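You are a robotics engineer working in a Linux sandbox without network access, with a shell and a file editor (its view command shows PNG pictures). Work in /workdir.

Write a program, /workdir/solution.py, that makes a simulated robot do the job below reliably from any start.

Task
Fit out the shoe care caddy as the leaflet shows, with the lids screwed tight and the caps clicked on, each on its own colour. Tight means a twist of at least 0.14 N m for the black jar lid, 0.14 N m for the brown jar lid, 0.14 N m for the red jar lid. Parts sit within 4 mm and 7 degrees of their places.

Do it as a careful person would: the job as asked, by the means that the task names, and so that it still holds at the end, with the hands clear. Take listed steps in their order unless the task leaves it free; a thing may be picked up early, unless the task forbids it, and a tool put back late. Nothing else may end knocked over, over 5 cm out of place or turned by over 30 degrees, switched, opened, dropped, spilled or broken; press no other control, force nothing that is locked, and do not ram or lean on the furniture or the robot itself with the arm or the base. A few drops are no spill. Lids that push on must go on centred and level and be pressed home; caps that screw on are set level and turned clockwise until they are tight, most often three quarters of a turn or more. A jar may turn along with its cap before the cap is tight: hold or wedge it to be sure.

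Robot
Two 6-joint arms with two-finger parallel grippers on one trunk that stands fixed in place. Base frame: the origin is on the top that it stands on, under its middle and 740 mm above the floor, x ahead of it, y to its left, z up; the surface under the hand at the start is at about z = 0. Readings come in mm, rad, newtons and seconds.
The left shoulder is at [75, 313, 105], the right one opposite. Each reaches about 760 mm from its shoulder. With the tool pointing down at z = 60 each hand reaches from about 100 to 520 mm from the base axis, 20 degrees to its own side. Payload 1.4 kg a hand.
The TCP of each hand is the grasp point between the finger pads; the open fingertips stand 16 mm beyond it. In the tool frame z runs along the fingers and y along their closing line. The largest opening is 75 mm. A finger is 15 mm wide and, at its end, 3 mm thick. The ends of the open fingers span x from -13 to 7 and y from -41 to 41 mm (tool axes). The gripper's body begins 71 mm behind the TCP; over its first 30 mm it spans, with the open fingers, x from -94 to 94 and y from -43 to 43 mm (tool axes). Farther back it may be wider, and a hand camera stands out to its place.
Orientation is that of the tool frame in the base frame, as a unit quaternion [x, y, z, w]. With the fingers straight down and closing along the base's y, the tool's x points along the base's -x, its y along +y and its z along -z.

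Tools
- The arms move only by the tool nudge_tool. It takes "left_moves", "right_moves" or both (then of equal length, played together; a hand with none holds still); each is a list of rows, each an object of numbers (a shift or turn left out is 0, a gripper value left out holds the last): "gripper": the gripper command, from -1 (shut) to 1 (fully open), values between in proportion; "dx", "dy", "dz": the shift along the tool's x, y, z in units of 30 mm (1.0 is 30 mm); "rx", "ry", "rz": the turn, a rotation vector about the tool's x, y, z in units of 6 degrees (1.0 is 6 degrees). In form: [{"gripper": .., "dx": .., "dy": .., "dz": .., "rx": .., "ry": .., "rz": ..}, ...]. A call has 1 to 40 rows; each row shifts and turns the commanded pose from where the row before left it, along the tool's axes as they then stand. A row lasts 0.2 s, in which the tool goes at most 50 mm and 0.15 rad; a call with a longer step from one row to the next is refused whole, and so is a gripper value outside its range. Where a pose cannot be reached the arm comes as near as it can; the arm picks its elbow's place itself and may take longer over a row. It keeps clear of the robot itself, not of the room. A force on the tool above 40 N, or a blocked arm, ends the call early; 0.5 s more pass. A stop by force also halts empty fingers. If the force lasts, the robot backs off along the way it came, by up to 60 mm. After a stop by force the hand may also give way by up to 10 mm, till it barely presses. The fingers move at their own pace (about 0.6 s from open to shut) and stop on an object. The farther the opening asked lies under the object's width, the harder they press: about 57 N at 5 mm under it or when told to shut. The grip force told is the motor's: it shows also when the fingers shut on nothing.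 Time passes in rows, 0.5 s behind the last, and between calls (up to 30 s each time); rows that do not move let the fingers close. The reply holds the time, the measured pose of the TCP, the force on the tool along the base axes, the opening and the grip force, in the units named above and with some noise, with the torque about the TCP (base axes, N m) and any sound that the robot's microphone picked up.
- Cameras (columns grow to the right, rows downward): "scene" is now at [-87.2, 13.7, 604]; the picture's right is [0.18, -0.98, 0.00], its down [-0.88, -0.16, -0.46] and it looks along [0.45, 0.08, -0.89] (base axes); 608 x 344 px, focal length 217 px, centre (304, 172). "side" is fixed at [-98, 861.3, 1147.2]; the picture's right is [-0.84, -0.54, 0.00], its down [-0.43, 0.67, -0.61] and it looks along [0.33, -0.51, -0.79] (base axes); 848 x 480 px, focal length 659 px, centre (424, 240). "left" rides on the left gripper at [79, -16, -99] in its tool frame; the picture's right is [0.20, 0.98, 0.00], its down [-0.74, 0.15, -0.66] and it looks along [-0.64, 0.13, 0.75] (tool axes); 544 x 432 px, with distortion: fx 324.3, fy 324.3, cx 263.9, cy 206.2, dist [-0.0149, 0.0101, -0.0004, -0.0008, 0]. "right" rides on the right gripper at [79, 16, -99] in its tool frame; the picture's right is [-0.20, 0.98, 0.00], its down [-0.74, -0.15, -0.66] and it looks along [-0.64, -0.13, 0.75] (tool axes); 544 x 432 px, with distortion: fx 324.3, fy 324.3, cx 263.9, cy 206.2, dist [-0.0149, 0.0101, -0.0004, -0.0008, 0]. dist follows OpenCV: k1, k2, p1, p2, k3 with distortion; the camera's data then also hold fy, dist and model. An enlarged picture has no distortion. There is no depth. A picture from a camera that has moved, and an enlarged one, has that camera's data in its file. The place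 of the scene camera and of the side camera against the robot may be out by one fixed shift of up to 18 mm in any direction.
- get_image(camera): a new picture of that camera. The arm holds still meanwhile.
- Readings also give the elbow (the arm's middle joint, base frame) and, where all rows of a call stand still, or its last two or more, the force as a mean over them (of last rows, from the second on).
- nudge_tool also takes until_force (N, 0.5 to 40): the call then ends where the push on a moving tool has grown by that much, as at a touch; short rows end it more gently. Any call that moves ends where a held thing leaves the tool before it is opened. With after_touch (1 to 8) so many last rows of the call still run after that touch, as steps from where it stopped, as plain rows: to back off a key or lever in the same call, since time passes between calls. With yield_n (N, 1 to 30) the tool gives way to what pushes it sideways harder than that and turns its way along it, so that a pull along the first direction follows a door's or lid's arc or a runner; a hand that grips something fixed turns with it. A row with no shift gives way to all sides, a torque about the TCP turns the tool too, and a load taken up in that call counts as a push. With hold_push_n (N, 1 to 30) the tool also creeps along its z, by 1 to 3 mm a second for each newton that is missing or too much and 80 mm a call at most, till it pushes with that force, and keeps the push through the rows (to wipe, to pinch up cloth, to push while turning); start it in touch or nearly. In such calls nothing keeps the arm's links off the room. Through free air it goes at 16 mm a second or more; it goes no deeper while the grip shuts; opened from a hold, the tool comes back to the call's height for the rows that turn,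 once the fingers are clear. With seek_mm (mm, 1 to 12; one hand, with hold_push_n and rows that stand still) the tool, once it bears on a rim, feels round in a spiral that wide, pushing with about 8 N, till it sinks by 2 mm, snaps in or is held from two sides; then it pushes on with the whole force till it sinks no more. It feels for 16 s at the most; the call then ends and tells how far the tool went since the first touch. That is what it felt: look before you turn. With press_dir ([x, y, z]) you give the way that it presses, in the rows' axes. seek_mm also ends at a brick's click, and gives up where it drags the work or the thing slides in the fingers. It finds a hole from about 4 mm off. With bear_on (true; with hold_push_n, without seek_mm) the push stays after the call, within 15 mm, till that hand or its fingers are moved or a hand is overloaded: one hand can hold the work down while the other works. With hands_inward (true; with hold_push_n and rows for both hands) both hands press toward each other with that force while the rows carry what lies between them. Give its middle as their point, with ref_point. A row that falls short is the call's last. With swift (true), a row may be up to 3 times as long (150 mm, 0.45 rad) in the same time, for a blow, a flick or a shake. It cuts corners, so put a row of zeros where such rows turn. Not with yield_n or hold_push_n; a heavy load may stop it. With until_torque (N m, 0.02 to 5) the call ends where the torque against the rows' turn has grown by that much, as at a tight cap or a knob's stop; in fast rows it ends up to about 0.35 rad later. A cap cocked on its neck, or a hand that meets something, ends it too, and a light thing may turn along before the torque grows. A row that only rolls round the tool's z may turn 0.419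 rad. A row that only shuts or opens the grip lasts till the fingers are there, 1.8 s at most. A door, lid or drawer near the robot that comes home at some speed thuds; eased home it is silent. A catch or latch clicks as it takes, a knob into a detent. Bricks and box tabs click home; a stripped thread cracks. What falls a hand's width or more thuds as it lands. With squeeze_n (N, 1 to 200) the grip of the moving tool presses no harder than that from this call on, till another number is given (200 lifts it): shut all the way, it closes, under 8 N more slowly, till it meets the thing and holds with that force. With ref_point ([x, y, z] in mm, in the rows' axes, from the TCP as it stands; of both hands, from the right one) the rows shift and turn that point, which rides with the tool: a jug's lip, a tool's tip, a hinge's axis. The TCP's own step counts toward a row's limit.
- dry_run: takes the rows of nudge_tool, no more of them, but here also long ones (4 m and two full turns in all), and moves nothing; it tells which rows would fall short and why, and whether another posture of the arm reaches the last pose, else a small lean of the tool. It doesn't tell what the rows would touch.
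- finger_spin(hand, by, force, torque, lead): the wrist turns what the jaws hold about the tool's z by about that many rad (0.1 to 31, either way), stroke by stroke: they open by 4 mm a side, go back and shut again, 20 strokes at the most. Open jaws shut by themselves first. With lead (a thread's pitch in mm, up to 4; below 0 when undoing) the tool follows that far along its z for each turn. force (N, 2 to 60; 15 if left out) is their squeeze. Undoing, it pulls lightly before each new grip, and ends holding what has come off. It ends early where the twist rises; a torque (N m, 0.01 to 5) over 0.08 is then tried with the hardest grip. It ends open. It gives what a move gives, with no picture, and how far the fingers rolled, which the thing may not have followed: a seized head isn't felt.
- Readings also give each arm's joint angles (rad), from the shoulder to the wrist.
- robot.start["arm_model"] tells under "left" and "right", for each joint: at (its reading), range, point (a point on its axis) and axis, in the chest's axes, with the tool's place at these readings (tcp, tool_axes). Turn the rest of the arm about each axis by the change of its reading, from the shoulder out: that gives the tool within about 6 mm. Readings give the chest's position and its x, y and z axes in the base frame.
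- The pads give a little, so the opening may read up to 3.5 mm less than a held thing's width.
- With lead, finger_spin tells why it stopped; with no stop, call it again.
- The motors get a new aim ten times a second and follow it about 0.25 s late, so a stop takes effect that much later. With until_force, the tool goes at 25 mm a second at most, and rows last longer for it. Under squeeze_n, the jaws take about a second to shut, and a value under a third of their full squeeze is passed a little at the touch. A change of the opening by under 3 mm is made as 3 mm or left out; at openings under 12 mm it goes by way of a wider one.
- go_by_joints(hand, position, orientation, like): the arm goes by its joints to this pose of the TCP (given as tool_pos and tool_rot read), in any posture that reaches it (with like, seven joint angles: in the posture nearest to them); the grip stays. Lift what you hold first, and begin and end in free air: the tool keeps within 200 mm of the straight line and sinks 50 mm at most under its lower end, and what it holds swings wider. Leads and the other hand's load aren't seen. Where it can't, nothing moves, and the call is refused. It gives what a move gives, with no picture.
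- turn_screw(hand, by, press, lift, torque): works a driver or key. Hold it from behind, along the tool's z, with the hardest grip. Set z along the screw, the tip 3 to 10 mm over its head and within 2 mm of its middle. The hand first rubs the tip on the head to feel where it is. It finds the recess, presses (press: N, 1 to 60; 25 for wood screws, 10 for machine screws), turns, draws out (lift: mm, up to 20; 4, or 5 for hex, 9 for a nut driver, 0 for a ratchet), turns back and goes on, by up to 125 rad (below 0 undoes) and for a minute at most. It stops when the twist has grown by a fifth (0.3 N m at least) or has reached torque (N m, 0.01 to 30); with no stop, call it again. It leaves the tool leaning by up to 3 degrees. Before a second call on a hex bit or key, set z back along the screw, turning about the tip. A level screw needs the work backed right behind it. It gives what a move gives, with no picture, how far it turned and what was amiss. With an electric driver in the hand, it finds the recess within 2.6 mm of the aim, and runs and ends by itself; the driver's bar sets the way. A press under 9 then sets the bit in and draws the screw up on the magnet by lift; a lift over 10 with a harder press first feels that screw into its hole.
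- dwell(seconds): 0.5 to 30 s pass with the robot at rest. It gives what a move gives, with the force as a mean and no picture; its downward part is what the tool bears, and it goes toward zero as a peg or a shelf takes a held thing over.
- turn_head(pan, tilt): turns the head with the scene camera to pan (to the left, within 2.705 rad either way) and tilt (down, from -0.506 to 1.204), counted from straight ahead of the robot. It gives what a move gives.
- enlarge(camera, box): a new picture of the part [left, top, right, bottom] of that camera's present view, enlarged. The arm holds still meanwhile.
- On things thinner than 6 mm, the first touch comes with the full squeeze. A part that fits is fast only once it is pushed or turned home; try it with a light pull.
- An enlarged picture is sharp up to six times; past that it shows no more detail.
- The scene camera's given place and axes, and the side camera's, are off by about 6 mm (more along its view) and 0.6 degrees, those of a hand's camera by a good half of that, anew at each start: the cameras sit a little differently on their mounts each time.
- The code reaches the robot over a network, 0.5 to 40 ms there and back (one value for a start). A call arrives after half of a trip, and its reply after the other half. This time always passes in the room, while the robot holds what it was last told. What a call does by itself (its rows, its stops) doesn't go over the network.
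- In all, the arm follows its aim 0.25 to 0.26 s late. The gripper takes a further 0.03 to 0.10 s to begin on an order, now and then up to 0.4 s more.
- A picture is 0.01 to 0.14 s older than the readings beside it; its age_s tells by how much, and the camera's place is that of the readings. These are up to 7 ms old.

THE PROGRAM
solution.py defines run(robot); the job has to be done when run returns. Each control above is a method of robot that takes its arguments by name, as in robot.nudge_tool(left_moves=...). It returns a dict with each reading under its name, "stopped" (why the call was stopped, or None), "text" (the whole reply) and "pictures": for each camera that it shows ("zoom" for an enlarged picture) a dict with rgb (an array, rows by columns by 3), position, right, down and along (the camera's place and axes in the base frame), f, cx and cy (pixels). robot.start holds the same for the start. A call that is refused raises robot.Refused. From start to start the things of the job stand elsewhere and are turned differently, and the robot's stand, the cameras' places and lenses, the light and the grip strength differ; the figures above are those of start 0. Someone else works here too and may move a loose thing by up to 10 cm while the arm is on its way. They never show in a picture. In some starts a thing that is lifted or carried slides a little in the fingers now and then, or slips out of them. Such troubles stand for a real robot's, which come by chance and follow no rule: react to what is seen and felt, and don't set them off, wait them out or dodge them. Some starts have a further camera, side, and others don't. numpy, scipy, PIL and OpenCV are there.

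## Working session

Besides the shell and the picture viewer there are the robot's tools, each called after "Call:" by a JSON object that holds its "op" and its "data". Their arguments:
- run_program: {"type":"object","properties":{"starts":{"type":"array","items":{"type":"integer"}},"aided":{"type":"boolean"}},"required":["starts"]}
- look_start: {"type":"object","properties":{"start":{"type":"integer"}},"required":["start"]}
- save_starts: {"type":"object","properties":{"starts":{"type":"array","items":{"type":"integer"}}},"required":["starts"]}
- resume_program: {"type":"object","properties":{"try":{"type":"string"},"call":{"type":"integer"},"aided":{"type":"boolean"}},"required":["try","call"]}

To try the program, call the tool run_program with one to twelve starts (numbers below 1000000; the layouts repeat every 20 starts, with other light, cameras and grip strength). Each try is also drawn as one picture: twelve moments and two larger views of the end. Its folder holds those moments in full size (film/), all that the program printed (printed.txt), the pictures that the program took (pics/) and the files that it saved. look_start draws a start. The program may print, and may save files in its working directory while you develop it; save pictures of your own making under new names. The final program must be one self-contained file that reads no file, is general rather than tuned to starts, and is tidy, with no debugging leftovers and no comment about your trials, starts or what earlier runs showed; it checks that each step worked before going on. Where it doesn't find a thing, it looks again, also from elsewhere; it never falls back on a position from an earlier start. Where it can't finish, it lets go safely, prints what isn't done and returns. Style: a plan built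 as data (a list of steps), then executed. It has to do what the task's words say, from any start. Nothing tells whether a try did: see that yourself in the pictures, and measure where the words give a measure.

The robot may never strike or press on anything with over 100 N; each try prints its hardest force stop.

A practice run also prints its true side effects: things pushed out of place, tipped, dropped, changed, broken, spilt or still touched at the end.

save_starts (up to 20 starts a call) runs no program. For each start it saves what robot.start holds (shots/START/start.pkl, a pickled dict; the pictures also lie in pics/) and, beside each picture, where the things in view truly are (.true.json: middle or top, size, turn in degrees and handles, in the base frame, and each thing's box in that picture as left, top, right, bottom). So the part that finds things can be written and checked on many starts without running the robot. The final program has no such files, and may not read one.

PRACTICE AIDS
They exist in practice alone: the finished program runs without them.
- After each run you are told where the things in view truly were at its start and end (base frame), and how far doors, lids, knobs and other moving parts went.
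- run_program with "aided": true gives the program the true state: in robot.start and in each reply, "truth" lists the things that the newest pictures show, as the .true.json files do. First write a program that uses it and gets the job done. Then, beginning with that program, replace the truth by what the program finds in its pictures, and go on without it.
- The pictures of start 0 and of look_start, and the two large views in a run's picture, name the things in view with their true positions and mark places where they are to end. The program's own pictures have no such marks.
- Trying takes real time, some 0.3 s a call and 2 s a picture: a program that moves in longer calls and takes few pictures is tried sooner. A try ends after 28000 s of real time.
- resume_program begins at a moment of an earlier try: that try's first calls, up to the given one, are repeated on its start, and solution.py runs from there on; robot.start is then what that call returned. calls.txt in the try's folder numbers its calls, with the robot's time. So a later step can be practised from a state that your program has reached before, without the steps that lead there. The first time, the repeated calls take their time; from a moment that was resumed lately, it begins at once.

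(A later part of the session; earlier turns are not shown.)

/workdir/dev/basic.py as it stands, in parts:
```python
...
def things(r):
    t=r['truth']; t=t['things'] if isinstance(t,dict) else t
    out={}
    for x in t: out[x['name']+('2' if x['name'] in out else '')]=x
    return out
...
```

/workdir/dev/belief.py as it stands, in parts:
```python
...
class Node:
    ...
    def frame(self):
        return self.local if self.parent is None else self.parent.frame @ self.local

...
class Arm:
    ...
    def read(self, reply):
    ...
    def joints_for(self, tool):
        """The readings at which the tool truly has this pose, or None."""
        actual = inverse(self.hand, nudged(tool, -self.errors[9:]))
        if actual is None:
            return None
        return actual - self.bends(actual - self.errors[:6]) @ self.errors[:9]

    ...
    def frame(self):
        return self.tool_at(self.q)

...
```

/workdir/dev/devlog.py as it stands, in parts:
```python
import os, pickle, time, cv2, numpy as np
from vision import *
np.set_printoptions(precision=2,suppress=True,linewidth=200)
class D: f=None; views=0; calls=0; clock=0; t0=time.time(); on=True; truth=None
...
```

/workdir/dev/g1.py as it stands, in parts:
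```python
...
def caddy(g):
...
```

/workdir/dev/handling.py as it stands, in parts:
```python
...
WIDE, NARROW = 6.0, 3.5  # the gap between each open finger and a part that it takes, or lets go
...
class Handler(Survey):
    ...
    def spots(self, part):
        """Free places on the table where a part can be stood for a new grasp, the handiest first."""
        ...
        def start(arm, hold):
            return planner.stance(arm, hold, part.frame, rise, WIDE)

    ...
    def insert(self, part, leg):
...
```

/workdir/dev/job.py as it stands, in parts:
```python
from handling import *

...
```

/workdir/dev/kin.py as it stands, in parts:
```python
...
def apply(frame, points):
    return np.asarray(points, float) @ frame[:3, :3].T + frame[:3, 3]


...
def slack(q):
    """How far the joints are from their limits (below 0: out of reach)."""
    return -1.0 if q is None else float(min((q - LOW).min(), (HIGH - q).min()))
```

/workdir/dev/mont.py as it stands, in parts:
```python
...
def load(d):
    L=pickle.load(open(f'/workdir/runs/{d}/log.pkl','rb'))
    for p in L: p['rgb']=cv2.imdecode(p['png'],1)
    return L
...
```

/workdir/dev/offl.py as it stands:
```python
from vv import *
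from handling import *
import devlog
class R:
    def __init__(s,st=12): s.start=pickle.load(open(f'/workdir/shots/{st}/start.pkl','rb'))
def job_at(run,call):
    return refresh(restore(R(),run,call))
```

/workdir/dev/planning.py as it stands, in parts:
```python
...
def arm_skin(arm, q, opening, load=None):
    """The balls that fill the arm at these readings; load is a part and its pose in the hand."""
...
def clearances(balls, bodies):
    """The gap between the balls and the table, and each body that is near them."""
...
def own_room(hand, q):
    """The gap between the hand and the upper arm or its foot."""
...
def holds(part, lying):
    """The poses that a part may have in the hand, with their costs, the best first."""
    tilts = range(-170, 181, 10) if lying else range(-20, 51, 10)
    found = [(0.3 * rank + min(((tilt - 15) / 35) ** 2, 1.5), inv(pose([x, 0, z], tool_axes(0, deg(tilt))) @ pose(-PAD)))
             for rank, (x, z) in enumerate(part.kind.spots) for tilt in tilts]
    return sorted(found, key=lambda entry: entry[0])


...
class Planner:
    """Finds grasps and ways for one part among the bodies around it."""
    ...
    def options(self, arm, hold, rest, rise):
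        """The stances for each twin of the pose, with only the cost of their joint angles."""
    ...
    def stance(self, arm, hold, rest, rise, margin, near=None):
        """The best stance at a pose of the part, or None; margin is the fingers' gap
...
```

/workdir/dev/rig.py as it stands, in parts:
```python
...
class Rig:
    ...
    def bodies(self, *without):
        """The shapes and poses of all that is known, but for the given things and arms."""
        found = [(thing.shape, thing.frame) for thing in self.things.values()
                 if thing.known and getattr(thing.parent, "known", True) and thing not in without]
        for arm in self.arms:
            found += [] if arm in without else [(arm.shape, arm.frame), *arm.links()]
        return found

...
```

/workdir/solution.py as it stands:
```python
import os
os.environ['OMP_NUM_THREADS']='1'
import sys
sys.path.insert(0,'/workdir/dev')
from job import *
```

```bash
cd /workdir/dev; cat solid.py | head -170; N=8 ./tr 035; cat vv.py vz.py
```

```text
from kin import *
import cv2
from scipy.ndimage import distance_transform_edt
from scipy.spatial import ConvexHull

# ------------------------------------------------------------------ solids

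FAR = 1e6


class Shape:
    """A rigid shape made of convex blocks and of tubes along its z axis.

    A block is (corners, colour); a tube is (x, y, inner radius, outer radius,
    z0, z1, colour).  A colour is RGB, or a pair of them for tops and sides; NaN if unknown.
    Vague blocks take up room, but have no edges to look for.  On a glossy shape
    any face may be the brightest.
    """

    def __init__(self, blocks=(), tubes=(), step=4.0, vague=(), glossy=False):
        sharp, blocks, self.glossy = len(blocks), [*blocks, *vague], glossy
        self.tubes = np.array([t[:6] for t in tubes], float).reshape(-1, 6)
        self.colours = np.array([self._pair(p[-1]) for p in [*blocks, *tubes]])
        self.palette = np.unique([c for c in self.colours.reshape(-1, 3) if np.isfinite(c).all()], axis=0)
        faces, points, tangents, self.corners = [], [np.zeros((0, 3))], [np.zeros((0, 3))], []
        for corners, _ in blocks:
            corners = np.array(corners, float)
            hull = ConvexHull(corners)
            faces.append(np.unique(hull.equations.round(4) + 0.0, axis=0))
            self.corners.append(corners)
            on = (np.abs(corners @ faces[-1][:, :3].T + faces[-1][:, 3]) < 0.05) & (len(faces) <= sharp)
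            for i, j in zip(*np.nonzero(np.triu(on.astype(int) @ on.T >= 2, 1))):
                count = int(np.linalg.norm(corners[j] - corners[i]) / step + 0.6)
                share = (np.arange(count)[:, None] + 0.5) / max(count, 1)
                points.append(corners[i] + share * (corners[j] - corners[i]))
                tangents.append(np.tile(unit(corners[j] - corners[i]), (count, 1)))
        self.planes = np.tile([0, 0, 1.0, -FAR], (len(faces), max(map(len, faces), default=0), 1))
        for k, face in enumerate(faces):
            self.planes[k, :len(face)] = face
        for x, y, inner, outer, z0, z1 in self.tubes:
            self.corners.append(np.array([(x + outer * np.cos(a), y + outer * np.sin(a), z)
                                          for a in np.arange(12) * np.pi / 6 for z in (z0, z1)]))
            for radius in {inner, outer} - {0.0}:
                a = np.linspace(0, 2 * np.pi, max(20, int(2 * np.pi * radius / step)), endpoint=False)
                for z in (z0, z1):
                    points.append(np.c_[x + radius * np.cos(a), y + radius * np.sin(a), z + 0 * a])
                    tangents.append(np.c_[-np.sin(a), np.cos(a), 0 * a])
        self.points, self.tangents, self.step = np.vstack(points), np.vstack(tangents), step
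        every = np.vstack(self.corners)
        self.low, self.high = every.min(0), every.max(0)
        self.middle = (self.low + self.high) / 2
        self.radius = np.linalg.norm(self.high - self.low) / 2

    @staticmethod
    def _pair(colour):
        colour = np.array(colour, float)
        return colour if colour.ndim == 2 else np.array([colour, 0.8 * colour])

    def edges(self, eye):
        """Points and tangents of the creases, and of the outline seen from eye."""
        points, tangents = [self.points], [self.tangents]
        for x, y, _, outer, z0, z1 in self.tubes:
            away = np.hypot(eye[0] - x, eye[1] - y)
            count = int((z1 - z0) / self.step + 0.5)
            if away > outer and count:
                z = z0 + (np.arange(count) + 0.5) / count * (z1 - z0)
                for sign in (-1, 1):
                    a = np.arctan2(eye[1] - y, eye[0] - x) + sign * np.arccos(outer / away)
                    points.append(np.c_[x + outer * np.cos(a) + 0 * z, y + outer * np.sin(a) + 0 * z, z])
                    tangents.append(np.tile(UP, (count, 1)))
        return np.vstack(points), np.vstack(tangents)

    def cast(self, eye, rays):
        """For each ray: the distance to the first hit, the normal there and the piece hit."""
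        depths, normals = [], []
        with np.errstate(divide="ignore", invalid="ignore"):
            if len(self.planes):
                rate = np.einsum("ki,mpi->kmp", rays, self.planes[..., :3])
                t = -(self.planes[..., :3] @ eye + self.planes[..., 3]) / (rate + 1e-12)
                entries = np.where(rate < -1e-12, t, -FAR)
                first = entries.max(2)
                hit = (first < np.where(rate >= -1e-12, t, FAR).min(2)) & (first > 0)
                depths.append(np.where(hit, first, FAR))
                normals.append(self.planes[np.arange(len(self.planes)), entries.argmax(2), :3])
            if len(self.tubes):
                x, y, inner, outer, z0, z1 = self.tubes.T
                ox, oy = eye[0] - x, eye[1] - y
                dx, dy, dz = rays.T[:, :, None]
                a, b = dx * dx + dy * dy, dx * ox + dy * oy
                best = np.full(b.shape, FAR)
                normal = np.zeros(b.shape + (3,))
                for radius, sign in ((outer, -1), (inner, 1)):
                    t = (-b + sign * np.sqrt(b * b - a * (ox * ox + oy * oy - radius ** 2))) / a
                    z = eye[2] + t * dz
                    hit = (t > 0) & (t < best) & (z >= z0) & (z <= z1) & (radius > 0)
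                    best[hit] = t[hit]
                    normal[hit] = -sign * unit(np.stack([ox + t * dx, oy + t * dy, 0 * t], -1)[hit])
                t = (np.where(dz < 0, z1, z0) - eye[2]) / dz
                off = np.hypot(ox + t * dx, oy + t * dy)
                hit = (t > 0) & (t < best) & (off >= inner) & (off <= outer)
                best[hit] = t[hit]
                normal[hit] = (-np.sign(dz) + 0 * t)[hit][:, None] * UP
                depths.append(best)
                normals.append(normal)
        depths, normals = np.hstack(depths), np.hstack(normals)
        piece, row = depths.argmin(1), np.arange(len(rays))
        return depths[row, piece], normals[row, piece], piece

    def distance(self, points):
        """A lower bound of the distance from each point to the shape (below 0: inside)."""
        best = np.full(len(points), FAR)
        if len(self.planes):
            out = np.einsum("ki,mpi->kmp", points, self.planes[..., :3]) + self.planes[..., 3]
            best = out.max(2).min(1)
        if len(self.tubes):
            x, y, inner, outer, z0, z1 = self.tubes.T
            off = np.hypot(points[:, :1] - x, points[:, 1:2] - y)
            across = np.maximum(off - outer, np.where(inner > 0, inner - off, -FAR))
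            along = np.maximum(z0 - points[:, 2:], points[:, 2:] - z1)
            out = np.where((across > 0) & (along > 0), np.hypot(across, along), np.maximum(across, along))
            best = np.minimum(best, out.min(1))
        return best


def box(x0, x1, y0, y1, z0, z1):
    return np.array([(x, y, z) for x in (x0, x1) for y in (y0, y1) for z in (z0, z1)], float)


def plate(outline, thickness):
    """Corners of an upright plate with this convex outline in x and z."""
    return [(x, y, z) for x, z in outline for y in (-thickness / 2, thickness / 2)]


TABLE_COLOUR = np.array([180.0, 138.0, 90.0])


def trace(bodies, eye, rays, flat=False):
    """Distance, expected colour and body number (-1: the table) along each ray.
    With flat, each face has either the colour of a top or that of a side."""
    depth = np.where(rays[:, 2] < -0.02, eye[2] / np.maximum(-rays[:, 2], 0.02), FAR / 2)
    colour = np.tile(TABLE_COLOUR, (len(rays), 1))
    owner = np.full(len(rays), -1)
    for number, (shape, frame) in enumerate(bodies):
        to = apply(frame, shape.middle) - eye
        near = np.nonzero(to @ to - np.maximum(rays @ to, 0) ** 2 < shape.radius ** 2)[0]
        if not len(near):
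            continue
        t, normal, piece = shape.cast(apply(inv(frame), eye), rays[near] @ frame[:3, :3])
        first = t < depth[near]
        rows, lit = near[first], np.clip(normal[first] @ frame[2, :3], 0, 1)[:, None]
        depth[rows], owner[rows], lit = t[first], number, lit.round() if flat else lit
        colour[rows] = lit * shape.colours[piece[first], 0] + (1 - lit) * shape.colours[piece[first], 1]
    return depth, colour, owner
== 035_start0 7 done; view 142 #377  f=799 cpu=800 wall=2226
TROUBLE brown lid the brown lid can't be reached [ck 310]
TROUBLE brown lid the brown lid can't be reached [ck 322]
TROUBLE brown lid the brown lid can't be reached [ck 333]
TROUBLE brown lid the brown lid can't be reached [ck 344]
TROUBLE brown lid the brown lid can't be reached [ck 355]
TROUBLE brown lid the brown lid can't be reached [ck 366]
TROUBLE brown lid the brown lid can't be reached [ck 377]
GAVE UP the brown lid could not be fitted
== 035_start1 2 done; view 113 #167  f=800 cpu=60 wall=447
TROUBLE handle panel the handle panel can't be reached [ck 70]
TROUBLE handle panel the handle panel can't be reached [ck 87]
TROUBLE handle panel the handle panel can't be reached [ck 103]
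TROUBLE handle panel the handle panel can't be reached [ck 119]
TROUBLE handle panel the handle panel can't be reached [ck 135]
TROUBLE handle panel the handle panel can't be reached [ck 151]
TROUBLE handle panel the handle panel can't be reached [ck 167]
GAVE UP the handle panel could not be fitted
== 035_start2 17 done; view 189 #718  f=324 cpu=270 wall=2745
missing white cap 
found white cap True [419.28 -208.1 8.03] [0. -0. 1.]
== 035_start3 0 done; view 126 #222  f=324 cpu=98 wall=844
TROUBLE first divider the caddy is not where it was [ck 35]
lost caddy
TROUBLE first divider the caddy is not where it was [ck 54]
lost caddy
TROUBLE first divider the caddy is not where it was [ck 97]
lost caddy
TROUBLE first divider the caddy is not where it was [ck 116]
lost caddy
"""vv.py run views cols scale [crop] : overlay logged views (last good fit per thing, else belief)"""
from dbg import *
from survey import *
import glob
D.on=False
def shapes():
    S={n:s for n,s,*_ in FURNISHINGS}; b=Belief()
    for s in PLAN: S[s.name]=Part(b,s).shape
    return S
def rundir(r): return glob.glob(f'/workdir/runs/{r}*')[0]
def loadview(r,n):
    p=pickle.load(open(f'{rundir(r)}/v/{n}.pkl','rb')); p['rgb']=cv2.imdecode(p['png'],1); fits=[]
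    if os.path.exists(f'{rundir(r)}/v/{n}.fits'):
        f=open(f'{rundir(r)}/v/{n}.fits','rb')
        while True:
            try: fits.append(pickle.load(f))
            except EOFError: break
    v=View(p,p['frame']); return v,p,fits
def show(r,n,scale,crop=None,raw=False):
    v,p,fits=loadview(r,n); S=shapes()
    B={k:(S[k],f) for k,f in p['things'].items()}
    for h,(f,o,_) in p['arms'].items(): B[h]=(gripper_shape(round(o)),f); S[h]=B[h][0]
    best={}
    for name,rel,sh,cnt,prior in fits:
        if cnt and sh>=best.get(name,0)-0.02: best[name]=sh; B[name]=(S[name],v.frame@rel)
    names=list(B); balance(v,list(B.values()))
    return overlay(v,list(B.values()),draw=[] if raw else [names.index(k) for k in best],scale=scale,crop=crop)
if __name__=='__main__':
    a=sys.argv; ns=eval(a[2]); crop=eval(a[5]) if len(a)>5 else None
    montage([show(a[1],abs(n),float(a[4]),crop,n<0) for n in ns],int(a[3]),labels=ns)
"""vz.py run 'name:view,view;name:view' cols px : crops round a thing (negative view = raw)"""
from vv import *
def crop_of(r,n,name,px,raw=False,margin=1.25):
    v,p,fits=loadview(r,n); S=shapes(); f=p['things'][name]
    c=v.project(apply(f,np.vstack(S[name].corners))); mid=(c.min(0)+c.max(0))/2; h=(c.max(0)-c.min(0)).max()*margin/2
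    h=min(h,v.size.min()/2); mid=np.clip(mid,h,v.size-h)
    im=show(r,n,px/(2*h),(*(mid-h),*(mid+h)),raw)
    return cv2.resize(im,(px,px))
if __name__=='__main__':
    a=sys.argv; ims=[];lab=[]
    for g in a[2].split(';'):
        name,ns=g.split(':')
        for n in eval('['+ns+']'): ims.append(crop_of(a[1],abs(n),name,int(a[4]),n<0)); lab.append(n)
    montage(ims,int(a[3]),labels=lab)
```

```bash
cd /workdir; ls runs/035_start2; cat runs/035_start2/printed.txt | head -30; grep -E '^(===|leg|turning)' runs/035_start2/log.txt | sed -E 's/ +/ /g' | cut -c1-140; du -sh runs; df -h /workdir | tail -1
```

```text
calls.txt
ck
film
film.png
log.txt
pics
printed.txt
solution.py
spring.pkl
v
Not done: []
=== checkpoint 28 survey
leg first divider left to caddy cost 4.4 hold [24.64 0. 36.53] [ 0.17 0. -0.98]
=== checkpoint 51 done first divider
leg second divider left to caddy cost 3.3 hold [23.38 0. 35.83] [ 0.34 0. -0.94]
=== checkpoint 75 done second divider
leg handle panel left to caddy cost 5.9 hold [81.64 0. 65.53] [ 0.17 0. -0.98]
=== checkpoint 99 done handle panel
leg black jar right to caddy cost 5.2 hold [-2. 0. 35.] [ 0. 0. -1.]
=== checkpoint 120 done black jar
leg brown jar right to caddy cost 7.1 hold [-3.36 0. 34.53] [ 0.17 0. -0.98]
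=== checkpoint 139 done brown jar
leg red jar right to caddy cost 6.1 hold [-3.36 0. 34.53] [ 0.17 0. -0.98]
=== checkpoint 160 done red jar
leg black lid right to black jar cost 6.3 hold [-2. 0. 23.] [ 0. 0. -1.]
turning left cost 4.5 sweep 50 [ 0.26 0. -0.97]
=== checkpoint 287 done black lid
leg brown lid right to brown jar cost 6.6 hold [-2. 0. 23.] [ 0. 0. -1.]
turning left cost 5.7 sweep 50 [ 0.09 0. -1. ]
=== checkpoint 414 done brown lid
leg red lid right to red jar cost 6.7 hold [-2. 0. 23.] [ 0. 0. -1.]
turning left cost 4.9 sweep 50 [ 0.17 0. -0.98]
=== checkpoint 528 done red lid
leg white bottle right to caddy cost 3.3 hold [-3.36 0. 67.53] [ 0.17 0. -0.98]
=== checkpoint 550 done white bottle
leg blue bottle right to caddy cost 3.3 hold [-5.73 0. 65.93] [ 0.5 0. -0.87]
=== checkpoint 571 done blue bottle
leg white cap right to white bottle cost 4.1 hold [-3.36 0. 24.53] [ 0.17 0. -0.98]
=== checkpoint 604 done white cap
leg blue cap right to blue bottle cost 4.9 hold [-5.73 0. 22.93] [ 0.5 0. -0.87]
=== checkpoint 628 done blue cap
leg black dauber left to caddy cost 2.7 hold [ -4.62 0. 102.83] [ 0.34 0. -0.94]
=== checkpoint 651 done black dauber
leg brown dauber left to caddy cost 2.3 hold [ -4.62 0. 102.83] [ 0.34 0. -0.94]
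=== checkpoint 673 done brown dauber
leg red dauber left to caddy cost 2.5 hold [ -4.62 0. 102.83] [ 0.34 0. -0.94]
=== checkpoint 695 done red dauber
leg shoe horn left to caddy cost 4.3 hold [-3.36 0. 97.53] [ 0.17 0. -0.98]
=== checkpoint 718 done shoe horn
1.4G	runs
/dev/vda        252G  2.9G   79G   4% /
```

```bash
cd /workdir/dev; cat > build.py <<'EOF'
"""build.py [out] [--dev]: the single file"""
import re,sys,ast
MODS='kin solid vision models belief parts planning rig survey handling job'.split()
dev='--dev' in sys.argv
out=[a for a in sys.argv[1:] if not a.startswith('--')]
body=[]
for m in MODS:
    lines=[l for l in open(f'/workdir/dev/{m}.py').read().split('\n') if not re.match(r'(from \S+ import|import) ',l) and (dev or not l.rstrip().endswith('# dev'))]
    body.append('\n'.join(lines).strip('\n'))
head=open('/workdir/dev/head.txt').read()
if dev: head="import os; os.environ['OMP_NUM_THREADS']='1'; import sys; sys.path.insert(0,'/workdir/dev')\n"+head+"\n"+open('/workdir/dev/devlog.py').read().replace('from vision import *\n','')
src=head.rstrip('\n')+'\n\n\n'+'\n\n\n'.join(body)+'\n'
ast.parse(src)
open(out[0] if out else '/workdir/solution.py','w').write(src)
print(len(src.split('\n')),'lines; longest',max(map(len,src.split('\n'))))
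EOF
cat > head.txt <<'EOF'
"""Fits out the shoe care caddy.

Every thing has a solid model whose edges are fitted to the pictures.  One filter
corrects the things' poses, the cameras' places and the arms' readings together.
PLAN lists the leaflet's steps; Job works through them and checks each one.
"""
from copy import copy
from dataclasses import dataclass, replace
from functools import lru_cache

import cv2
import numpy as np
from scipy.linalg import block_diag
from scipy.ndimage import distance_transform_edt
from scipy.spatial import ConvexHull
from scipy.spatial.transform import Rotation
EOF
cat > stub.txt <<'EOF'
import os; os.environ['OMP_NUM_THREADS']='1'
import sys; sys.path.insert(0,'/workdir/dev')
from job import *
EOF
sed -i 's/from handling import \*/from job import */' offl.py
cat > q1.py <<'EOF'
from offl import *
import time
j=job_at('035_start1',70); D.on=False
p=j.things['handle panel']; c=j.things['caddy']
print(c.frame[:3,3], np.degrees(np.arctan2(c.frame[1,0],c.frame[0,0])), p.frame[:3,3],np.degrees(np.arctan2(p.frame[1,0],p.frame[0,0])))
for n,t in j.things.items(): print(n,t.known,t.frame[:3,3])
for a in j.arms: print(a.hand,np.degrees(a.errors[:9]))
P=Planner(p,j.bodies(p,*j.arms),2.0)
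for arm in j.arms:
  for cost,hold in holds(p,False):
    g=inv(hold); tilt=np.degrees(np.arctan2(g[0,2],-g[2,2]))
    rise=22+8
    s=P.stance(arm,hold,p.frame,rise,WIDE); t=P.stance(arm,hold,c.frame@p.seat,56,NARROW)
    w=None
    if s and t: w=P.way(arm,arm.joints_for(s.lifted),arm.joints_for(t.lifted),6,(p,hold)) is not None
    if s or t: print(arm.hand,apply(g,PAD).round(),round(tilt),s and round(s.cost,1),t and round(t.cost,1),w)
EOF
OMP_NUM_THREADS=1 python q1.py
```

```text
[255.03  54.64   0.03] 170.23955364984218 [447.65 332.02   8.01] -90.3950135889429
caddy True [255.03  54.64   0.03]
rack True [447.65 332.02   0.01]
mat True [ 338.71 -299.45    0.03]
low tub True [ 362.3  -532.08   -0.  ]
high tub True [360.51 606.32  -0.03]
leaflet True [513.8  108.99   0.  ]
first divider True [302.13  46.52   8.05]
second divider True [208.8   62.56   8.09]
handle panel True [447.65 332.02   8.01]
black jar True [ 344.74 -216.62    7.95]
brown jar True [ 339.83 -299.74    7.95]
red jar True [ 334.97 -382.88    7.95]
black lid True [ 232.17 -299.15    8.02]
brown lid True [ 251.94 -376.44    7.99]
red lid True [ 259.76 -211.27    8.  ]
white bottle True [ 399.9  -326.52    8.01]
blue bottle True [ 431.29 -417.04    8.  ]
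white cap True [ 460.88 -182.37   16.04]
blue cap True [ 499.58 -279.4     0.  ]
black dauber True [270.9  368.24   8.02]
brown dauber True [270.41 298.24   8.02]
red dauber True [271.38 438.24   8.02]
shoe horn True [269.97 233.25   8.01]
left [-0.97 -0.7  -0.24 -1.32  1.68  1.23  0.61  0.37  0.04]
right [-0.34  1.89 -1.62  0.91 -1.82  4.58  0.18 -0.18  0.  ]
left [ -0.   0. 104.] 10 None 2.6 None
left [  0.   0. 104.] 20 None 1.9 None
left [  0.   0. 104.] 30 None 1.9 None
left [62.  0. 84.] 10 None 2.4 None
left [  0.   0. 104.] 40 None 2.0 None
left [-62.   0.  84.] 10 None 2.1 None
left [-62.   0.  84.] 20 None 1.9 None
left [-62.   0.  84.] 0 None 2.9 None
left [-62.   0.  84.] 30 None 2.0 None
left [85.  0. 58.] 10 None 2.2 None
left [ -0.   0. 104.] 50 None 2.1 None
left [-62.   0.  84.] 40 None 2.1 None
left [-85.   0.  58.] 10 None 2.0 None
left [-85.   0.  58.] 20 None 1.9 None
left [62.  0. 84.] -20 None 2.8 None
left [-85.   0.  58.] 0 None 2.5 None
left [-85.   0.  58.] 30 None 2.0 None
left [85.  0. 58.] -10 None 2.8 None
left [-85.   0.  58.] 40 None 2.8 None
right [-62.   0.  84.] 30 None 3.5 None
right [62.  0. 84.] -10 None 3.4 None
right [  0.   0. 104.] -20 None 3.2 None
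right [-62.   0.  84.] -10 None 3.5 None
right [-85.   0.  58.] 10 None 3.2 None
right [-85.   0.  58.] 20 None 2.7 None
right [62.  0. 84.] -20 None 2.9 None
right [-85.   0.  58.] 30 None 2.7 None
right [85.  0. 58.] -10 None 3.1 None
right [-62.   0.  84.] -20 None 2.5 None
right [-85.   0.  58.] -10 None 2.9 None
right [-85.   0.  58.] 40 None 3.2 None
right [85.  0. 58.] -20 None 5.0 None
```

```bash
cd /workdir/dev; cat > q2.py <<'EOF'
from offl import *
j=job_at('035_start1',70); D.on=False
p=j.things['handle panel']; c=j.things['caddy']
P=Planner(p,j.bodies(p,*j.arms),2.0)
arm=j.arms[0]
for cost,hold in holds(p,False):
    g=inv(hold); tilt=np.degrees(np.arctan2(g[0,2],-g[2,2]))
    if abs(apply(g,PAD)[0])>70: continue
    for s in P.options(arm,hold,c.frame@p.seat,56):
        qs=[arm.joints_for(t) for t in (s.tool,s.back,s.lifted)]
        if qs[0] is None: continue
        if slack(qs[0])>-0.25: print(apply(g,PAD).round(),round(tilt),qs[0],[round(slack(q),2) for q in qs],qs[2],[round(own_room('left',q)) for q in qs if q is not None],s.cost)
EOF
OMP_NUM_THREADS=1 python q2.py; python -c "
import pickle
s=pickle.load(open('/workdir/shots/1/start.pkl','rb'))
for j in s['arm_model']['left']['joints'] if 'joints' in s['arm_model']['left'] else s['arm_model']['left'].items(): print(j)"
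```

```text
[ -0.   0. 104.] 10 [-0.86  0.15  1.66  1.21  0.09  0.68] [0.31, 0.14, 0.08] [-0.86  0.17  1.41  1.44  0.09  0.68] [152, 144, 139] 0.8620611948467763
[  0.   0. 104.] 20 [-0.93  0.03  1.81  1.07  0.21  0.72] [0.45, 0.27, 0.22] [-0.93  0.05  1.56  1.3   0.21  0.72] [159, 155, 155] 0.22070834621988944
[  0.   0. 104.] 0 [-0.8   0.28  1.52  1.36 -0.03  0.63] [0.16, -0.01, -0.08] [-0.8   0.31  1.25  1.6  -0.03  0.63] [138, 125, 117] inf
[  0.   0. 104.] 30 [-1.01 -0.08  1.95  0.93  0.36  0.76] [0.59, 0.36, 0.37] [-1.01 -0.07  1.71  1.15  0.36  0.76] [160, 159, 163] 0.16315377864673794
[62.  0. 84.] 10 [-1.07  0.01  1.9   1.37 -0.17 -2.26] [-0.23, -0.26, -0.23] [-1.07  0.01  1.67  1.6  -0.17 -2.26] [121, 123, 120] inf
[62.  0. 84.] 10 [-0.75  0.34  1.5   1.17  0.07  0.57] [0.35, 0.11, 0.12] [-0.75  0.36  1.26  1.4   0.07  0.57] [160, 138, 138] 0.6421025419625584
[62.  0. 84.] 20 [-0.8   0.2   1.69  0.98  0.18  0.6 ] [0.54, 0.29, 0.31] [-0.8   0.21  1.46  1.21  0.18  0.6 ] [174, 159, 162] 0.14641080051424638
[62.  0. 84.] 0 [-1.17 -0.09  2.    1.25 -0.03 -2.15] [-0.12, -0.12, -0.12] [-1.17 -0.09  1.78  1.48 -0.03 -2.15] [118, 123, 123] inf
[62.  0. 84.] 0 [-0.71  0.49  1.3   1.36 -0.03  0.53] [0.16, -0.09, -0.09] [-0.71  0.53  1.02  1.61 -0.03  0.53] [137, 106, 106] inf
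[62.  0. 84.] 30 [-0.86  0.08  1.87  0.79  0.3   0.61] [0.73, 0.44, 0.5] [-0.86  0.08  1.65  1.02  0.3   0.61] [180, 168, 177] 0.1176870649257884
[  0.   0. 104.] -10 [-1.06 -0.05  1.93  1.18  0.11 -2.26] [-0.23, -0.21, -0.23] [-1.06 -0.04  1.7   1.4   0.11 -2.26] [149, 148, 151] inf
[  0.   0. 104.] -10 [-0.75  0.42  1.37  1.52 -0.13  0.57] [0.0, -0.18, -0.24] [-0.75  0.46  1.09  1.76 -0.13  0.57] [119, 99, 94] inf
[  0.   0. 104.] 40 [-1.09 -0.17  2.08  0.79  0.52  0.78] [0.73, 0.43, 0.51] [-1.09 -0.17  1.86  1.01  0.52  0.78] [157, 157, 166] 0.23661374465329799
[-62.   0.  84.] 10 [-1.01 -0.01  1.91  1.14  0.1   0.82] [0.38, 0.16, 0.15] [-1.01 -0.    1.69  1.37  0.1   0.82] [147, 146, 147] 0.3784562841628515
[-62.   0.  84.] 20 [-1.1  -0.11  2.01  1.05  0.25  0.89] [0.47, 0.25, 0.25] [-1.1  -0.1   1.79  1.27  0.25  0.89] [146, 142, 152] 0.21842380747568213
[-62.   0.  84.] 0 [-0.93  0.11  1.81  1.25 -0.03  0.75] [0.27, 0.05, 0.05] [-0.93  0.11  1.58  1.47 -0.03  0.75] [142, 136, 136] 1.1584045685730946
[-62.   0.  84.] 30 [-1.2  -0.19  2.11  0.96  0.42  0.96] [0.56, 0.32, 0.34] [-1.2  -0.19  1.89  1.18  0.42  0.96] [140, 135, 150] 0.23452647498906962
[62.  0. 84.] -10 [-1.28 -0.16  2.11  1.15  0.12 -2.04] [-0.01, 0.02, -0.01] [-1.28 -0.16  1.89  1.37  0.12 -2.04] [113, 118, 122] inf
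[62.  0. 84.] -10 [-0.67  0.66  1.08  1.57 -0.11  0.49] [-0.05, -0.36, -0.33] [-0.67  0.73  0.74  1.85 -0.11  0.49] [105, 71, 76] inf
[62.  0. 84.] 40 [-0.92 -0.02  2.04  0.6   0.44  0.62] [0.92, 0.61, 0.7] [-0.92 -0.04  1.84  0.82  0.44  0.62] [180, 167, 183] 0.1623755509667765
[  0.   0. 104.] -20 [-1.15 -0.13  2.07  1.04  0.26 -2.19] [-0.16, -0.11, -0.16] [-1.15 -0.13  1.85  1.26  0.26 -2.19] [145, 143, 153] inf
[  0.   0. 104.] -20 [-0.71  0.57  1.21  1.67 -0.21  0.51] [-0.15, -0.39, -0.41] [-0.71  0.61  0.92  1.93 -0.21  0.51] [96, 74, 76] inf
[ -0.   0. 104.] 50 [-1.18 -0.24  2.22  0.63  0.69  0.79] [0.76, 0.46, 0.66] [-1.18 -0.25  2.    0.86  0.69  0.79] [150, 147, 162] 0.37530036370777886
[-62.   0.  84.] -10 [-0.86  0.23  1.7   1.36 -0.14  0.68] [0.16, -0.09, -0.06] [-0.86  0.23  1.48  1.58 -0.14  0.68] [132, 118, 122] inf
[-62.   0.  84.] 40 [-1.31 -0.25  2.21  0.88  0.6   1.03] [0.64, 0.38, 0.42] [-1.31 -0.25  1.99  1.1   0.6   1.03] [133, 125, 147] 0.32708254564954165
[62.  0. 84.] -20 [-1.39 -0.2   2.21  1.05  0.3  -1.94] [0.09, 0.17, 0.09] [-1.39 -0.22  1.99  1.28  0.3  -1.94] [107, 110, 119] 1.1083101325872944
[62.  0. 84.] 50 [-0.99 -0.1   2.21  0.38  0.58  0.6 ] [0.79, 0.77, 0.87] [-0.99 -0.14  2.01  0.61  0.58  0.6 ] [176, 157, 182] 0.24807665797882197
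[-62.   0.  84.] -20 [-0.81  0.36  1.6   1.48 -0.24  0.61] [0.04, -0.24, -0.18] [-0.81  0.35  1.39  1.7  -0.24  0.61] [119, 95, 104] inf
[-62.   0.  84.] 50 [-1.43 -0.28  2.3   0.81  0.8   1.1 ] [0.65, 0.42, 0.48] [-1.43 -0.3   2.09  1.04  0.8   1.1 ] [126, 116, 141] 0.4699327217896252
('at', [0.00524, 0.07226, 0.0, 1.71967, 1.35193, 1.56923, 0.0075])
('range', [[-2.58309, 3.01942], [-1.53589, 2.05949], [0.0, 0.0], [0.03491, 3.05433], [-1.53589, 1.53589], [0.03491, 3.10669], [-2.05949, 2.05949]])
('point', [[60.0, 300.0, -40.9], [80.0, 299.9, 0.0], [80.0, 299.9, 0.0], [99.1, 299.8, 263.3], [351.2, 298.5, 268.1], [390.6, 298.3, 194.0], [351.0, 298.4, 158.8]])
('axis', [[0.0, 0.0, -1.0], [0.0052, 1.0, 0.0], [0.0, 0.0, 0.0], [0.0052, 1.0, 0.0], [0.0052, 1.0, 0.0], [1.0, -0.0052, -0.0024], [0.0024, 0.0015, 1.0]])
('slides', [False, False, False, False, False, False, False])
('tcp', [306.7, 298.1, 27.9])
('tool_axes', [[-1.0, -0.0023, 0.0024], [-0.0023, 1.0, -0.0015], [-0.0024, -0.0015, -1.0]])
```

```bash
cd /workdir/dev; cat > q2.py <<'EOF'
from offl import *
j=job_at('035_start1',70); D.on=False
p=j.things['handle panel']; c=j.things['caddy']
P=Planner(p,j.bodies(p,*j.arms),2.0)
arm=j.arms[0]
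for cost,hold in holds(p,False)[:4]:
    g=inv(hold); tilt=np.degrees(np.arctan2(g[0,2],-g[2,2]))
    for s in P.options(arm,hold,c.frame@p.seat,56):
      if s.cost<np.inf:
        for t in (s.tool,s.back,s.lifted):
          balls=arm_skin(arm,arm.joints_for(t),13)
          print(tilt,{n:round(clearances(balls,[(x.shape,x.frame)])[1],1) for n,x in j.things.items() if len(clearances(balls,[(x.shape,x.frame)]))>1},clearances(balls,[(p.shape,s.rest)]),clearances(balls,[(STAND,np.eye(4))]))
    print(P.stance(arm,hold,c.frame@p.seat,56,NARROW) is not None)
print(P.stance(arm,hold,p.frame,30,WIDE))
EOF
OMP_NUM_THREADS=1 python q2.py
```

```text
10.0 {} [104.59   3.37] [104.59 116.05]
10.0 {} [145.34  21.31] [145.34 109.99]
10.0 {} [160.6] [160.6  116.05]
True
20.0 {} [103.59   3.37] [103.59 103.16]
20.0 {} [147.04  23.01] [147.04  90.38]
20.0 {} [159.61] [159.61 103.16]
True
False
29.999999999999996 {} [102.86   3.37] [102.86  93.49]
29.999999999999996 {} [149.97] [149.97  72.6 ]
29.999999999999996 {} [158.87] [158.87  93.49]
True
None
```

```bash
cd /workdir/dev; cat > q2.py <<'EOF'
from offl import *
j=job_at('035_start1',70); D.on=False
p=j.things['handle panel']; c=j.things['caddy']
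P=Planner(p,j.bodies(p,*j.arms),2.0)
arm=j.arms[0]
for cost,hold in holds(p,False):
    g=inv(hold); tilt=np.degrees(np.arctan2(g[0,2],-g[2,2]))
    for s in P.options(arm,hold,p.frame,30):
        qs=[arm.joints_for(t) for t in (s.tool,s.back,s.lifted)]
        if qs[0] is None: continue
        if slack(qs[0])>-0.1: 
          print(apply(g,PAD).round(),round(tilt),qs[0],[round(slack(q),2) for q in qs],qs[1],s.cost)
          if s.cost<np.inf:
           for t in (s.tool,s.back,s.lifted):
            balls=arm_skin(arm,arm.joints_for(t),13)
            print('    ',{n:round(clearances(balls,[(x.shape,x.frame)])[1],1) for n,x in j.things.items() if len(clearances(balls,[(x.shape,x.frame)]))>1})
EOF
OMP_NUM_THREADS=1 python q2.py
```

```text
[ -0.   0. 104.] 10 [ 0.07  0.47  1.24  1.47 -0.21 -1.66] [0.05, -0.14, -0.08] [ 0.09  0.51  1.01  1.66 -0.21 -1.67] inf
[ -0.   0. 104.] 10 [0.13 0.46 1.25 1.43 0.15 1.43] [0.09, -0.1, -0.04] [0.11 0.49 1.03 1.62 0.15 1.45] inf
[  0.   0. 104.] 20 [ 0.15  0.49  1.2   1.52 -0.38 -1.74] [0.0, -0.22, -0.13] [ 0.19  0.56  0.93  1.74 -0.38 -1.79] inf
[  0.   0. 104.] 20 [0.05 0.45 1.27 1.43 0.32 1.51] [0.09, -0.12, -0.04] [0.   0.49 1.03 1.64 0.32 1.56] inf
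[  0.   0. 104.] 0 [-0.01  0.46  1.27  1.43 -0.03 -1.57] [0.09, -0.09, -0.04] [-0.01  0.49  1.07  1.61 -0.03 -1.57] inf
[  0.   0. 104.] 0 [ 0.2   0.49  1.23  1.44 -0.03  1.35] [0.08, -0.1, -0.06] [ 0.2   0.52  1.01  1.62 -0.03  1.35] inf
[  0.   0. 104.] 30 [ 0.23  0.54  1.16  1.59 -0.54 -1.85] [-0.07, -0.37, -0.21] [ 0.3   0.65  0.78  1.89 -0.53 -1.92] inf
[  0.   0. 104.] 30 [-0.03  0.46  1.28  1.45  0.5   1.6 ] [0.07, -0.19, -0.06] [-0.1   0.53  0.99  1.71  0.5   1.68] inf
[62.  0. 84.] 10 [-0.09  0.46  1.34  1.35 -0.21 -1.49] [0.17, -0.11, 0.04] [-0.06  0.5   1.03  1.63 -0.21 -1.52] inf
[62.  0. 84.] 10 [0.28 0.5  1.27 1.34 0.14 1.28] [0.18, -0.09, 0.05] [0.25 0.54 0.97 1.61 0.14 1.3 ] inf
[62.  0. 84.] 20 [-0.01  0.45  1.35  1.36 -0.38 -1.58] [0.16, -0.14, 0.04] [ 0.05  0.51  1.01  1.66 -0.38 -1.64] inf
[62.  0. 84.] 20 [0.2  0.46 1.34 1.3  0.32 1.34] [0.22, -0.07, 0.1] [0.15 0.49 1.03 1.59 0.32 1.41] inf
[62.  0. 84.] 0 [-0.17  0.48  1.32  1.36 -0.03 -1.42] [0.16, -0.09, 0.03] [-0.17  0.51  1.04  1.61 -0.03 -1.42] inf
[62.  0. 84.] 0 [ 0.35  0.55  1.21  1.4  -0.03  1.21] [0.12, -0.14, -0.01] [ 0.35  0.6   0.9   1.66 -0.03  1.21] inf
[62.  0. 84.] 30 [ 0.07  0.47  1.35  1.39 -0.56 -1.67] [0.13, -0.22, 0.01] [ 0.17  0.55  0.96  1.74 -0.55 -1.78] inf
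[62.  0. 84.] 30 [0.13 0.44 1.39 1.27 0.49 1.42] [0.25, -0.08, 0.13] [0.03 0.48 1.06 1.6  0.5  1.53] inf
[  0.   0. 104.] -10 [-0.08  0.47  1.3   1.42  0.14 -1.5 ] [0.1, -0.07, -0.02] [-0.1   0.5   1.09  1.59  0.14 -1.48] inf
[  0.   0. 104.] -10 [ 0.28  0.53  1.2   1.47 -0.19  1.28] [0.05, -0.14, -0.08] [ 0.29  0.57  0.97  1.66 -0.19  1.26] inf
[  0.   0. 104.] 40 [-0.11  0.49  1.28  1.49  0.67  1.7 ] [0.03, -0.31, -0.1] [-0.21  0.6   0.92  1.83  0.65  1.84] inf
[-62.   0.  84.] 10 [ 0.23  0.51  1.26  1.44 -0.2  -1.81] [0.08, -0.17, -0.04] [ 0.25  0.56  0.95  1.69 -0.2  -1.84] inf
[-62.   0.  84.] 10 [-0.03  0.45  1.34  1.38  0.15  1.59] [0.14, -0.1, 0.02] [-0.06  0.49  1.06  1.62  0.15  1.62] inf
[-62.   0.  84.] 20 [ 0.3   0.57  1.17  1.53 -0.37 -1.91] [-0.01, -0.29, -0.14] [ 0.35  0.66  0.82  1.81 -0.36 -1.95] inf
[-62.   0.  84.] 20 [-0.11  0.48  1.31  1.42  0.32  1.68] [0.1, -0.15, -0.03] [-0.16  0.53  1.03  1.67  0.32  1.73] inf
[-62.   0.  84.] 0 [ 0.15  0.47  1.33  1.36 -0.03 -1.73] [0.16, -0.08, 0.04] [ 0.15  0.5   1.06  1.6  -0.03 -1.73] inf
[-62.   0.  84.] 0 [ 0.05  0.45  1.36  1.35 -0.02  1.51] [0.17, -0.07, 0.05] [ 0.05  0.48  1.09  1.59 -0.02  1.51] inf
[-62.   0.  84.] 30 [-0.19  0.52  1.27  1.49  0.49  1.78] [0.03, -0.22, -0.09] [-0.25  0.59  0.98  1.74  0.48  1.85] inf
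[62.  0. 84.] -10 [-0.24  0.52  1.3   1.39  0.14 -1.34] [0.13, -0.11, 0.01] [-0.26  0.56  1.02  1.63  0.13 -1.32] inf
[62.  0. 84.] -10 [ 0.42  0.63  1.13  1.47 -0.19  1.13] [0.05, -0.23, -0.09] [ 0.44  0.71  0.78  1.75 -0.18  1.11] inf
[62.  0. 84.] 40 [ 0.15  0.51  1.34  1.44 -0.72 -1.77] [0.08, -0.3, -0.04] [ 0.27  0.61  0.94  1.82 -0.7  -1.92] inf
[62.  0. 84.] 40 [0.05 0.44 1.43 1.25 0.67 1.5 ] [0.27, -0.09, 0.15] [-0.07  0.5   1.12  1.61  0.67  1.66] inf
[85.  0. 58.] 10 [-0.15  0.47  1.42  1.25 -0.21 -1.43] [0.27, -0.04, 0.16] [-0.11  0.49  1.1   1.56 -0.21 -1.47] inf
[85.  0. 58.] 10 [0.33 0.52 1.34 1.24 0.14 1.22] [0.28, -0.03, 0.16] [0.3  0.54 1.01 1.55 0.14 1.25] inf
[85.  0. 58.] 20 [-0.07  0.45  1.45  1.24 -0.38 -1.51] [0.28, -0.03, 0.17] [ 0.    0.47  1.14  1.55 -0.38 -1.58] inf
[85.  0. 58.] 20 [0.26 0.48 1.41 1.18 0.31 1.28] [0.34, 0.03, 0.22] [0.2  0.48 1.13 1.49 0.32 1.35] 1.6952143990400848
     {'rack': np.float64(36.0), 'handle panel': np.float64(-9.5)}
     {'leaflet': np.float64(141.4), 'handle panel': np.float64(4.1)}
     {'handle panel': np.float64(3.4)}
[  0.   0. 104.] -20 [-0.15  0.49  1.32  1.41  0.31 -1.42] [0.11, -0.09, -0.02] [-0.19  0.53  1.1   1.61  0.31 -1.38] inf
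[  0.   0. 104.] -20 [ 0.34  0.59  1.18  1.52 -0.35  1.2 ] [0.0, -0.22, -0.13] [ 0.38  0.65  0.9   1.74 -0.35  1.16] inf
[ -0.   0. 104.] 50 [-0.18  0.55  1.26  1.57  0.83  1.84] [-0.05, -0.48, -0.17] [-0.32  0.71  0.82  2.    0.79  2.03] inf
[85.  0. 58.] 0 [-0.22  0.5   1.39  1.27 -0.03 -1.36] [0.25, -0.07, 0.13] [-0.22  0.53  1.05  1.59 -0.03 -1.36] inf
[85.  0. 58.] 0 [ 0.4   0.59  1.25  1.32 -0.03  1.15] [0.2, -0.13, 0.08] [ 0.4   0.64  0.87  1.65 -0.03  1.15] inf
[85.  0. 58.] 30 [ 0.01  0.46  1.46  1.24 -0.56 -1.6 ] [0.28, -0.05, 0.16] [ 0.11  0.49  1.15  1.57 -0.55 -1.71] inf
[85.  0. 58.] 30 [0.18 0.45 1.48 1.13 0.49 1.35] [0.39, 0.07, 0.27] [0.09 0.45 1.22 1.45 0.5  1.46] 1.2392373481739207
     {'rack': np.float64(35.2), 'leaflet': np.float64(104.8), 'handle panel': np.float64(-30.6)}
     {'leaflet': np.float64(132.1), 'handle panel': np.float64(3.4)}
     {'leaflet': np.float64(119.3), 'handle panel': np.float64(-0.6)}
[-62.   0.  84.] -10 [ 0.07  0.45  1.4   1.3   0.14 -1.66] [0.22, -0.04, 0.1] [ 0.05  0.48  1.12  1.56  0.14 -1.63] inf
[-62.   0.  84.] -10 [ 0.12  0.47  1.38  1.34 -0.2   1.43] [0.18, -0.08, 0.06] [ 0.15  0.5   1.08  1.6  -0.2   1.41] inf
[-62.   0.  84.] 40 [-0.26  0.59  1.22  1.58  0.64  1.9 ] [-0.06, -0.31, -0.19] [-0.34  0.67  0.93  1.83  0.62  1.99] inf
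[-85.   0.  58.] 10 [ 0.28  0.53  1.32  1.36 -0.2  -1.87] [0.16, -0.15, 0.04] [ 0.31  0.59  0.96  1.67 -0.2  -1.9 ] inf
[-85.   0.  58.] 10 [-0.09  0.47  1.42  1.29  0.15  1.65] [0.23, -0.06, 0.11] [-0.12  0.5   1.11  1.58  0.15  1.69] inf
[-85.   0.  58.] 20 [ 0.36  0.6   1.22  1.47 -0.36 -1.96] [0.05, -0.24, -0.07] [ 0.4   0.68  0.86  1.76 -0.35 -2.01] inf
[-85.   0.  58.] 20 [-0.17  0.5   1.38  1.35  0.32  1.74] [0.17, -0.09, 0.05] [-0.22  0.54  1.09  1.61  0.31  1.8 ] inf
[62.  0. 84.] -20 [-0.31  0.58  1.27  1.43  0.3  -1.26] [0.09, -0.15, -0.03] [-0.35  0.63  0.99  1.67  0.29 -1.21] inf
[62.  0. 84.] -20 [ 0.48  0.72  1.04  1.56 -0.34  1.06] [-0.04, -0.35, -0.18] [ 0.52  0.84  0.62  1.87 -0.33  1.02] inf
[62.  0. 84.] 50 [ 0.22  0.57  1.31  1.52 -0.88 -1.91] [-0.0, -0.41, -0.12] [ 0.35  0.71  0.91  1.93 -0.84 -2.1 ] inf
[62.  0. 84.] 50 [-0.02  0.47  1.46  1.27  0.85  1.59] [0.25, -0.15, 0.13] [-0.17  0.55  1.15  1.67  0.83  1.82] inf
[-85.   0.  58.] 0 [ 0.21  0.49  1.41  1.27 -0.03 -1.79] [0.24, -0.06, 0.13] [ 0.21  0.51  1.07  1.58 -0.03 -1.79] inf
[-85.   0.  58.] 0 [-0.01  0.46  1.46  1.25 -0.02  1.57] [0.27, -0.04, 0.15] [-0.01  0.47  1.13  1.56 -0.02  1.57] inf
[-85.   0.  58.] 30 [ 0.43  0.69  1.1   1.6  -0.51 -2.07] [-0.08, -0.37, -0.21] [ 0.48  0.81  0.72  1.89 -0.49 -2.13] inf
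[-85.   0.  58.] 30 [-0.25  0.56  1.32  1.43  0.48  1.85] [0.09, -0.16, -0.03] [-0.31  0.61  1.06  1.68  0.47  1.92] inf
[85.  0. 58.] -10 [-0.29  0.55  1.35  1.31  0.13 -1.28] [0.21, -0.12, 0.09] [-0.32  0.6   0.98  1.64  0.13 -1.25] inf
[85.  0. 58.] -10 [ 0.47  0.67  1.15  1.41 -0.18  1.09] [0.11, -0.27, -0.01] [ 0.5   0.79  0.66  1.79 -0.18  1.06] inf
[85.  0. 58.] 40 [ 0.09  0.49  1.46  1.28 -0.73 -1.7 ] [0.24, -0.11, 0.13] [ 0.21  0.55  1.15  1.63 -0.71 -1.85] inf
[85.  0. 58.] 40 [0.11 0.45 1.53 1.1  0.67 1.42] [0.42, 0.08, 0.3] [-0.01  0.46  1.28  1.44  0.67  1.58] 1.2771503975337803
     {'rack': np.float64(34.8), 'leaflet': np.float64(96.7), 'handle panel': np.float64(-32.8)}
     {'leaflet': np.float64(118.8), 'handle panel': np.float64(3.4)}
     {'leaflet': np.float64(111.2), 'handle panel': np.float64(-23.5)}
[-62.   0.  84.] -20 [ 0.    0.46  1.45  1.26  0.32 -1.58] [0.26, -0.01, 0.14] [-0.05  0.48  1.18  1.53  0.31 -1.52] inf
[-62.   0.  84.] -20 [ 0.19  0.5   1.38  1.34 -0.37  1.36] [0.18, -0.11, 0.06] [ 0.25  0.55  1.07  1.63 -0.36  1.3 ] inf
[-85.   0.  58.] -10 [ 0.13  0.47  1.48  1.2   0.14 -1.72] [0.31, 0.02, 0.21] [ 0.1   0.47  1.18  1.5   0.14 -1.68] inf
[-85.   0.  58.] -10 [ 0.06  0.47  1.48  1.22 -0.2   1.49] [0.3, -0.01, 0.18] [ 0.1   0.47  1.17  1.53 -0.2   1.46] inf
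[-85.   0.  58.] 40 [-0.32  0.63  1.25  1.54  0.63  1.97] [-0.02, -0.25, -0.14] [-0.38  0.7   1.    1.77  0.61  2.05] inf
[85.  0. 58.] -20 [-0.36  0.62  1.3   1.37  0.29 -1.2 ] [0.15, -0.13, 0.04] [-0.41  0.67  0.98  1.65  0.28 -1.15] inf
[85.  0. 58.] -20 [ 0.52  0.78  1.04  1.52 -0.33  1.01] [0.0, -0.37, -0.12] [ 0.57  0.93  0.52  1.89 -0.32  0.97] inf
[85.  0. 58.] 50 [ 0.16  0.55  1.45  1.34 -0.89 -1.82] [0.18, -0.21, 0.06] [ 0.3   0.63  1.13  1.73 -0.86 -2.03] inf
[85.  0. 58.] 50 [0.04 0.47 1.57 1.09 0.85 1.5 ] [0.43, 0.04, 0.32] [-0.11  0.51  1.32  1.48  0.84  1.73] 1.8476583624734857
     {'rack': np.float64(25.0), 'leaflet': np.float64(85.7), 'handle panel': np.float64(-31.4)}
     {'leaflet': np.float64(102.1), 'handle panel': np.float64(3.4)}
     {'leaflet': np.float64(100.2), 'handle panel': np.float64(-32.6)}
[-85.   0.  58.] -20 [ 0.06  0.47  1.54  1.14  0.31 -1.65] [0.38, 0.08, 0.27] [-0.    0.46  1.27  1.44  0.32 -1.58] 1.0991197391112042
     {'rack': np.float64(37.2), 'leaflet': np.float64(88.0), 'handle panel': np.float64(-4.2)}
     {'leaflet': np.float64(120.1), 'handle panel': np.float64(5.3)}
     {'leaflet': np.float64(102.5), 'handle panel': np.float64(3.4)}
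[-85.   0.  58.] -20 [ 0.14  0.5   1.5   1.21 -0.37  1.42] [0.31, -0.0, 0.19] [ 0.2   0.51  1.2   1.52 -0.37  1.35] inf
```

```bash
cd /workdir/dev; cat > q2.py <<'EOF'
from offl import *
import time
j=job_at('035_start0',310); D.on=False
p=j.things['brown lid']; c=j.things['brown jar']
for n,t in j.things.items(): print(n,t.known,t.frame[:3,3],t.frame[2,:3] if abs(t.frame[2,2])<.99 else '')
P=Planner(p,j.bodies(p,*j.arms),2.0)
for arm in j.arms:
  for cost,hold in holds(p,False):
    g=inv(hold); tilt=np.degrees(np.arctan2(g[0,2],-g[2,2]))
    s=P.stance(arm,hold,p.frame,15,WIDE); t=P.stance(arm,hold,c.frame@p.seat,22,NARROW)
    w=None
    if s and t: w=P.way(arm,arm.joints_for(s.lifted),arm.joints_for(t.lifted),52,(p,hold)) is not None
    if s or t: print(arm.hand,apply(g,PAD).round(),round(tilt),s and round(s.cost,1),t and round(t.cost,1),w)
print([r[:3,3] for r in j.spots(p)])
EOF
OMP_NUM_THREADS=1 python q2.py
```

```text
caddy True [383.51 102.35  -0.26] 
rack True [428.94 428.06  -0.04] 
mat True [ 345.01 -186.92   -0.19] 
low tub True [ 343.49 -434.73   -0.04] 
high tub True [339.67 699.95  -0.03] 
leaflet True [514.05 115.87   0.04] 
first divider True [385.41  54.89   7.71] 
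second divider True [381.58 149.61   7.76] 
handle panel True [383.85 102.39   7.77] 
black jar True [433.38   9.27   8.21] 
brown jar True [428.76 104.31   7.78] 
red jar True [424.49 199.41   7.62] 
black lid True [432.74   8.46  42.84] 
brown lid True [ 210.12 -274.39   33.99] [-0.07  0.97 -0.23]
red lid True [ 263.52 -102.76    8.01] 
white bottle True [ 447.42 -211.92    8.01] 
blue bottle True [ 430.83 -277.16    7.99] 
white cap True [ 454.74 -145.26    8.02] 
blue cap True [ 403.38 -114.01    8.  ] 
black dauber True [252.22 464.44   7.99] 
brown dauber True [251.67 394.44   7.98] 
red dauber True [252.76 534.43   8.01] 
shoe horn True [251.17 329.44   7.96] 
left [ 0.  0. 11.] 10 None 4.1 None
left [ 0.  0. 10.] 20 None 5.2 None
left [ 0.  0. 10.] 0 None 5.8 None
left [ 0.  0. 12.] 10 None 3.9 None
left [ 0.  0. 13.] 20 None 4.5 None
left [ 0.  0. 12.] 0 None 5.7 None
left [ 0.  0. 15.] 10 None 3.6 None
left [-0.  0. 15.] 20 None 4.1 None
left [ 0.  0. 15.] 0 None 5.6 None
left [ 0.  0. 11.] -20 None 9.5 None
left [-0.  0. 12.] -20 None 8.8 None
left [ 0.  0. 15.] -20 None 8.3 None
[array([200.,   0.,   0.]), array([150., -50.,   0.]), array([150.,  50.,   0.]), array([225.,  75.,   0.]), array([175., 125.,   0.]), array([ 150., -125.,    0.]), array([200., 200.,   0.])]
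```

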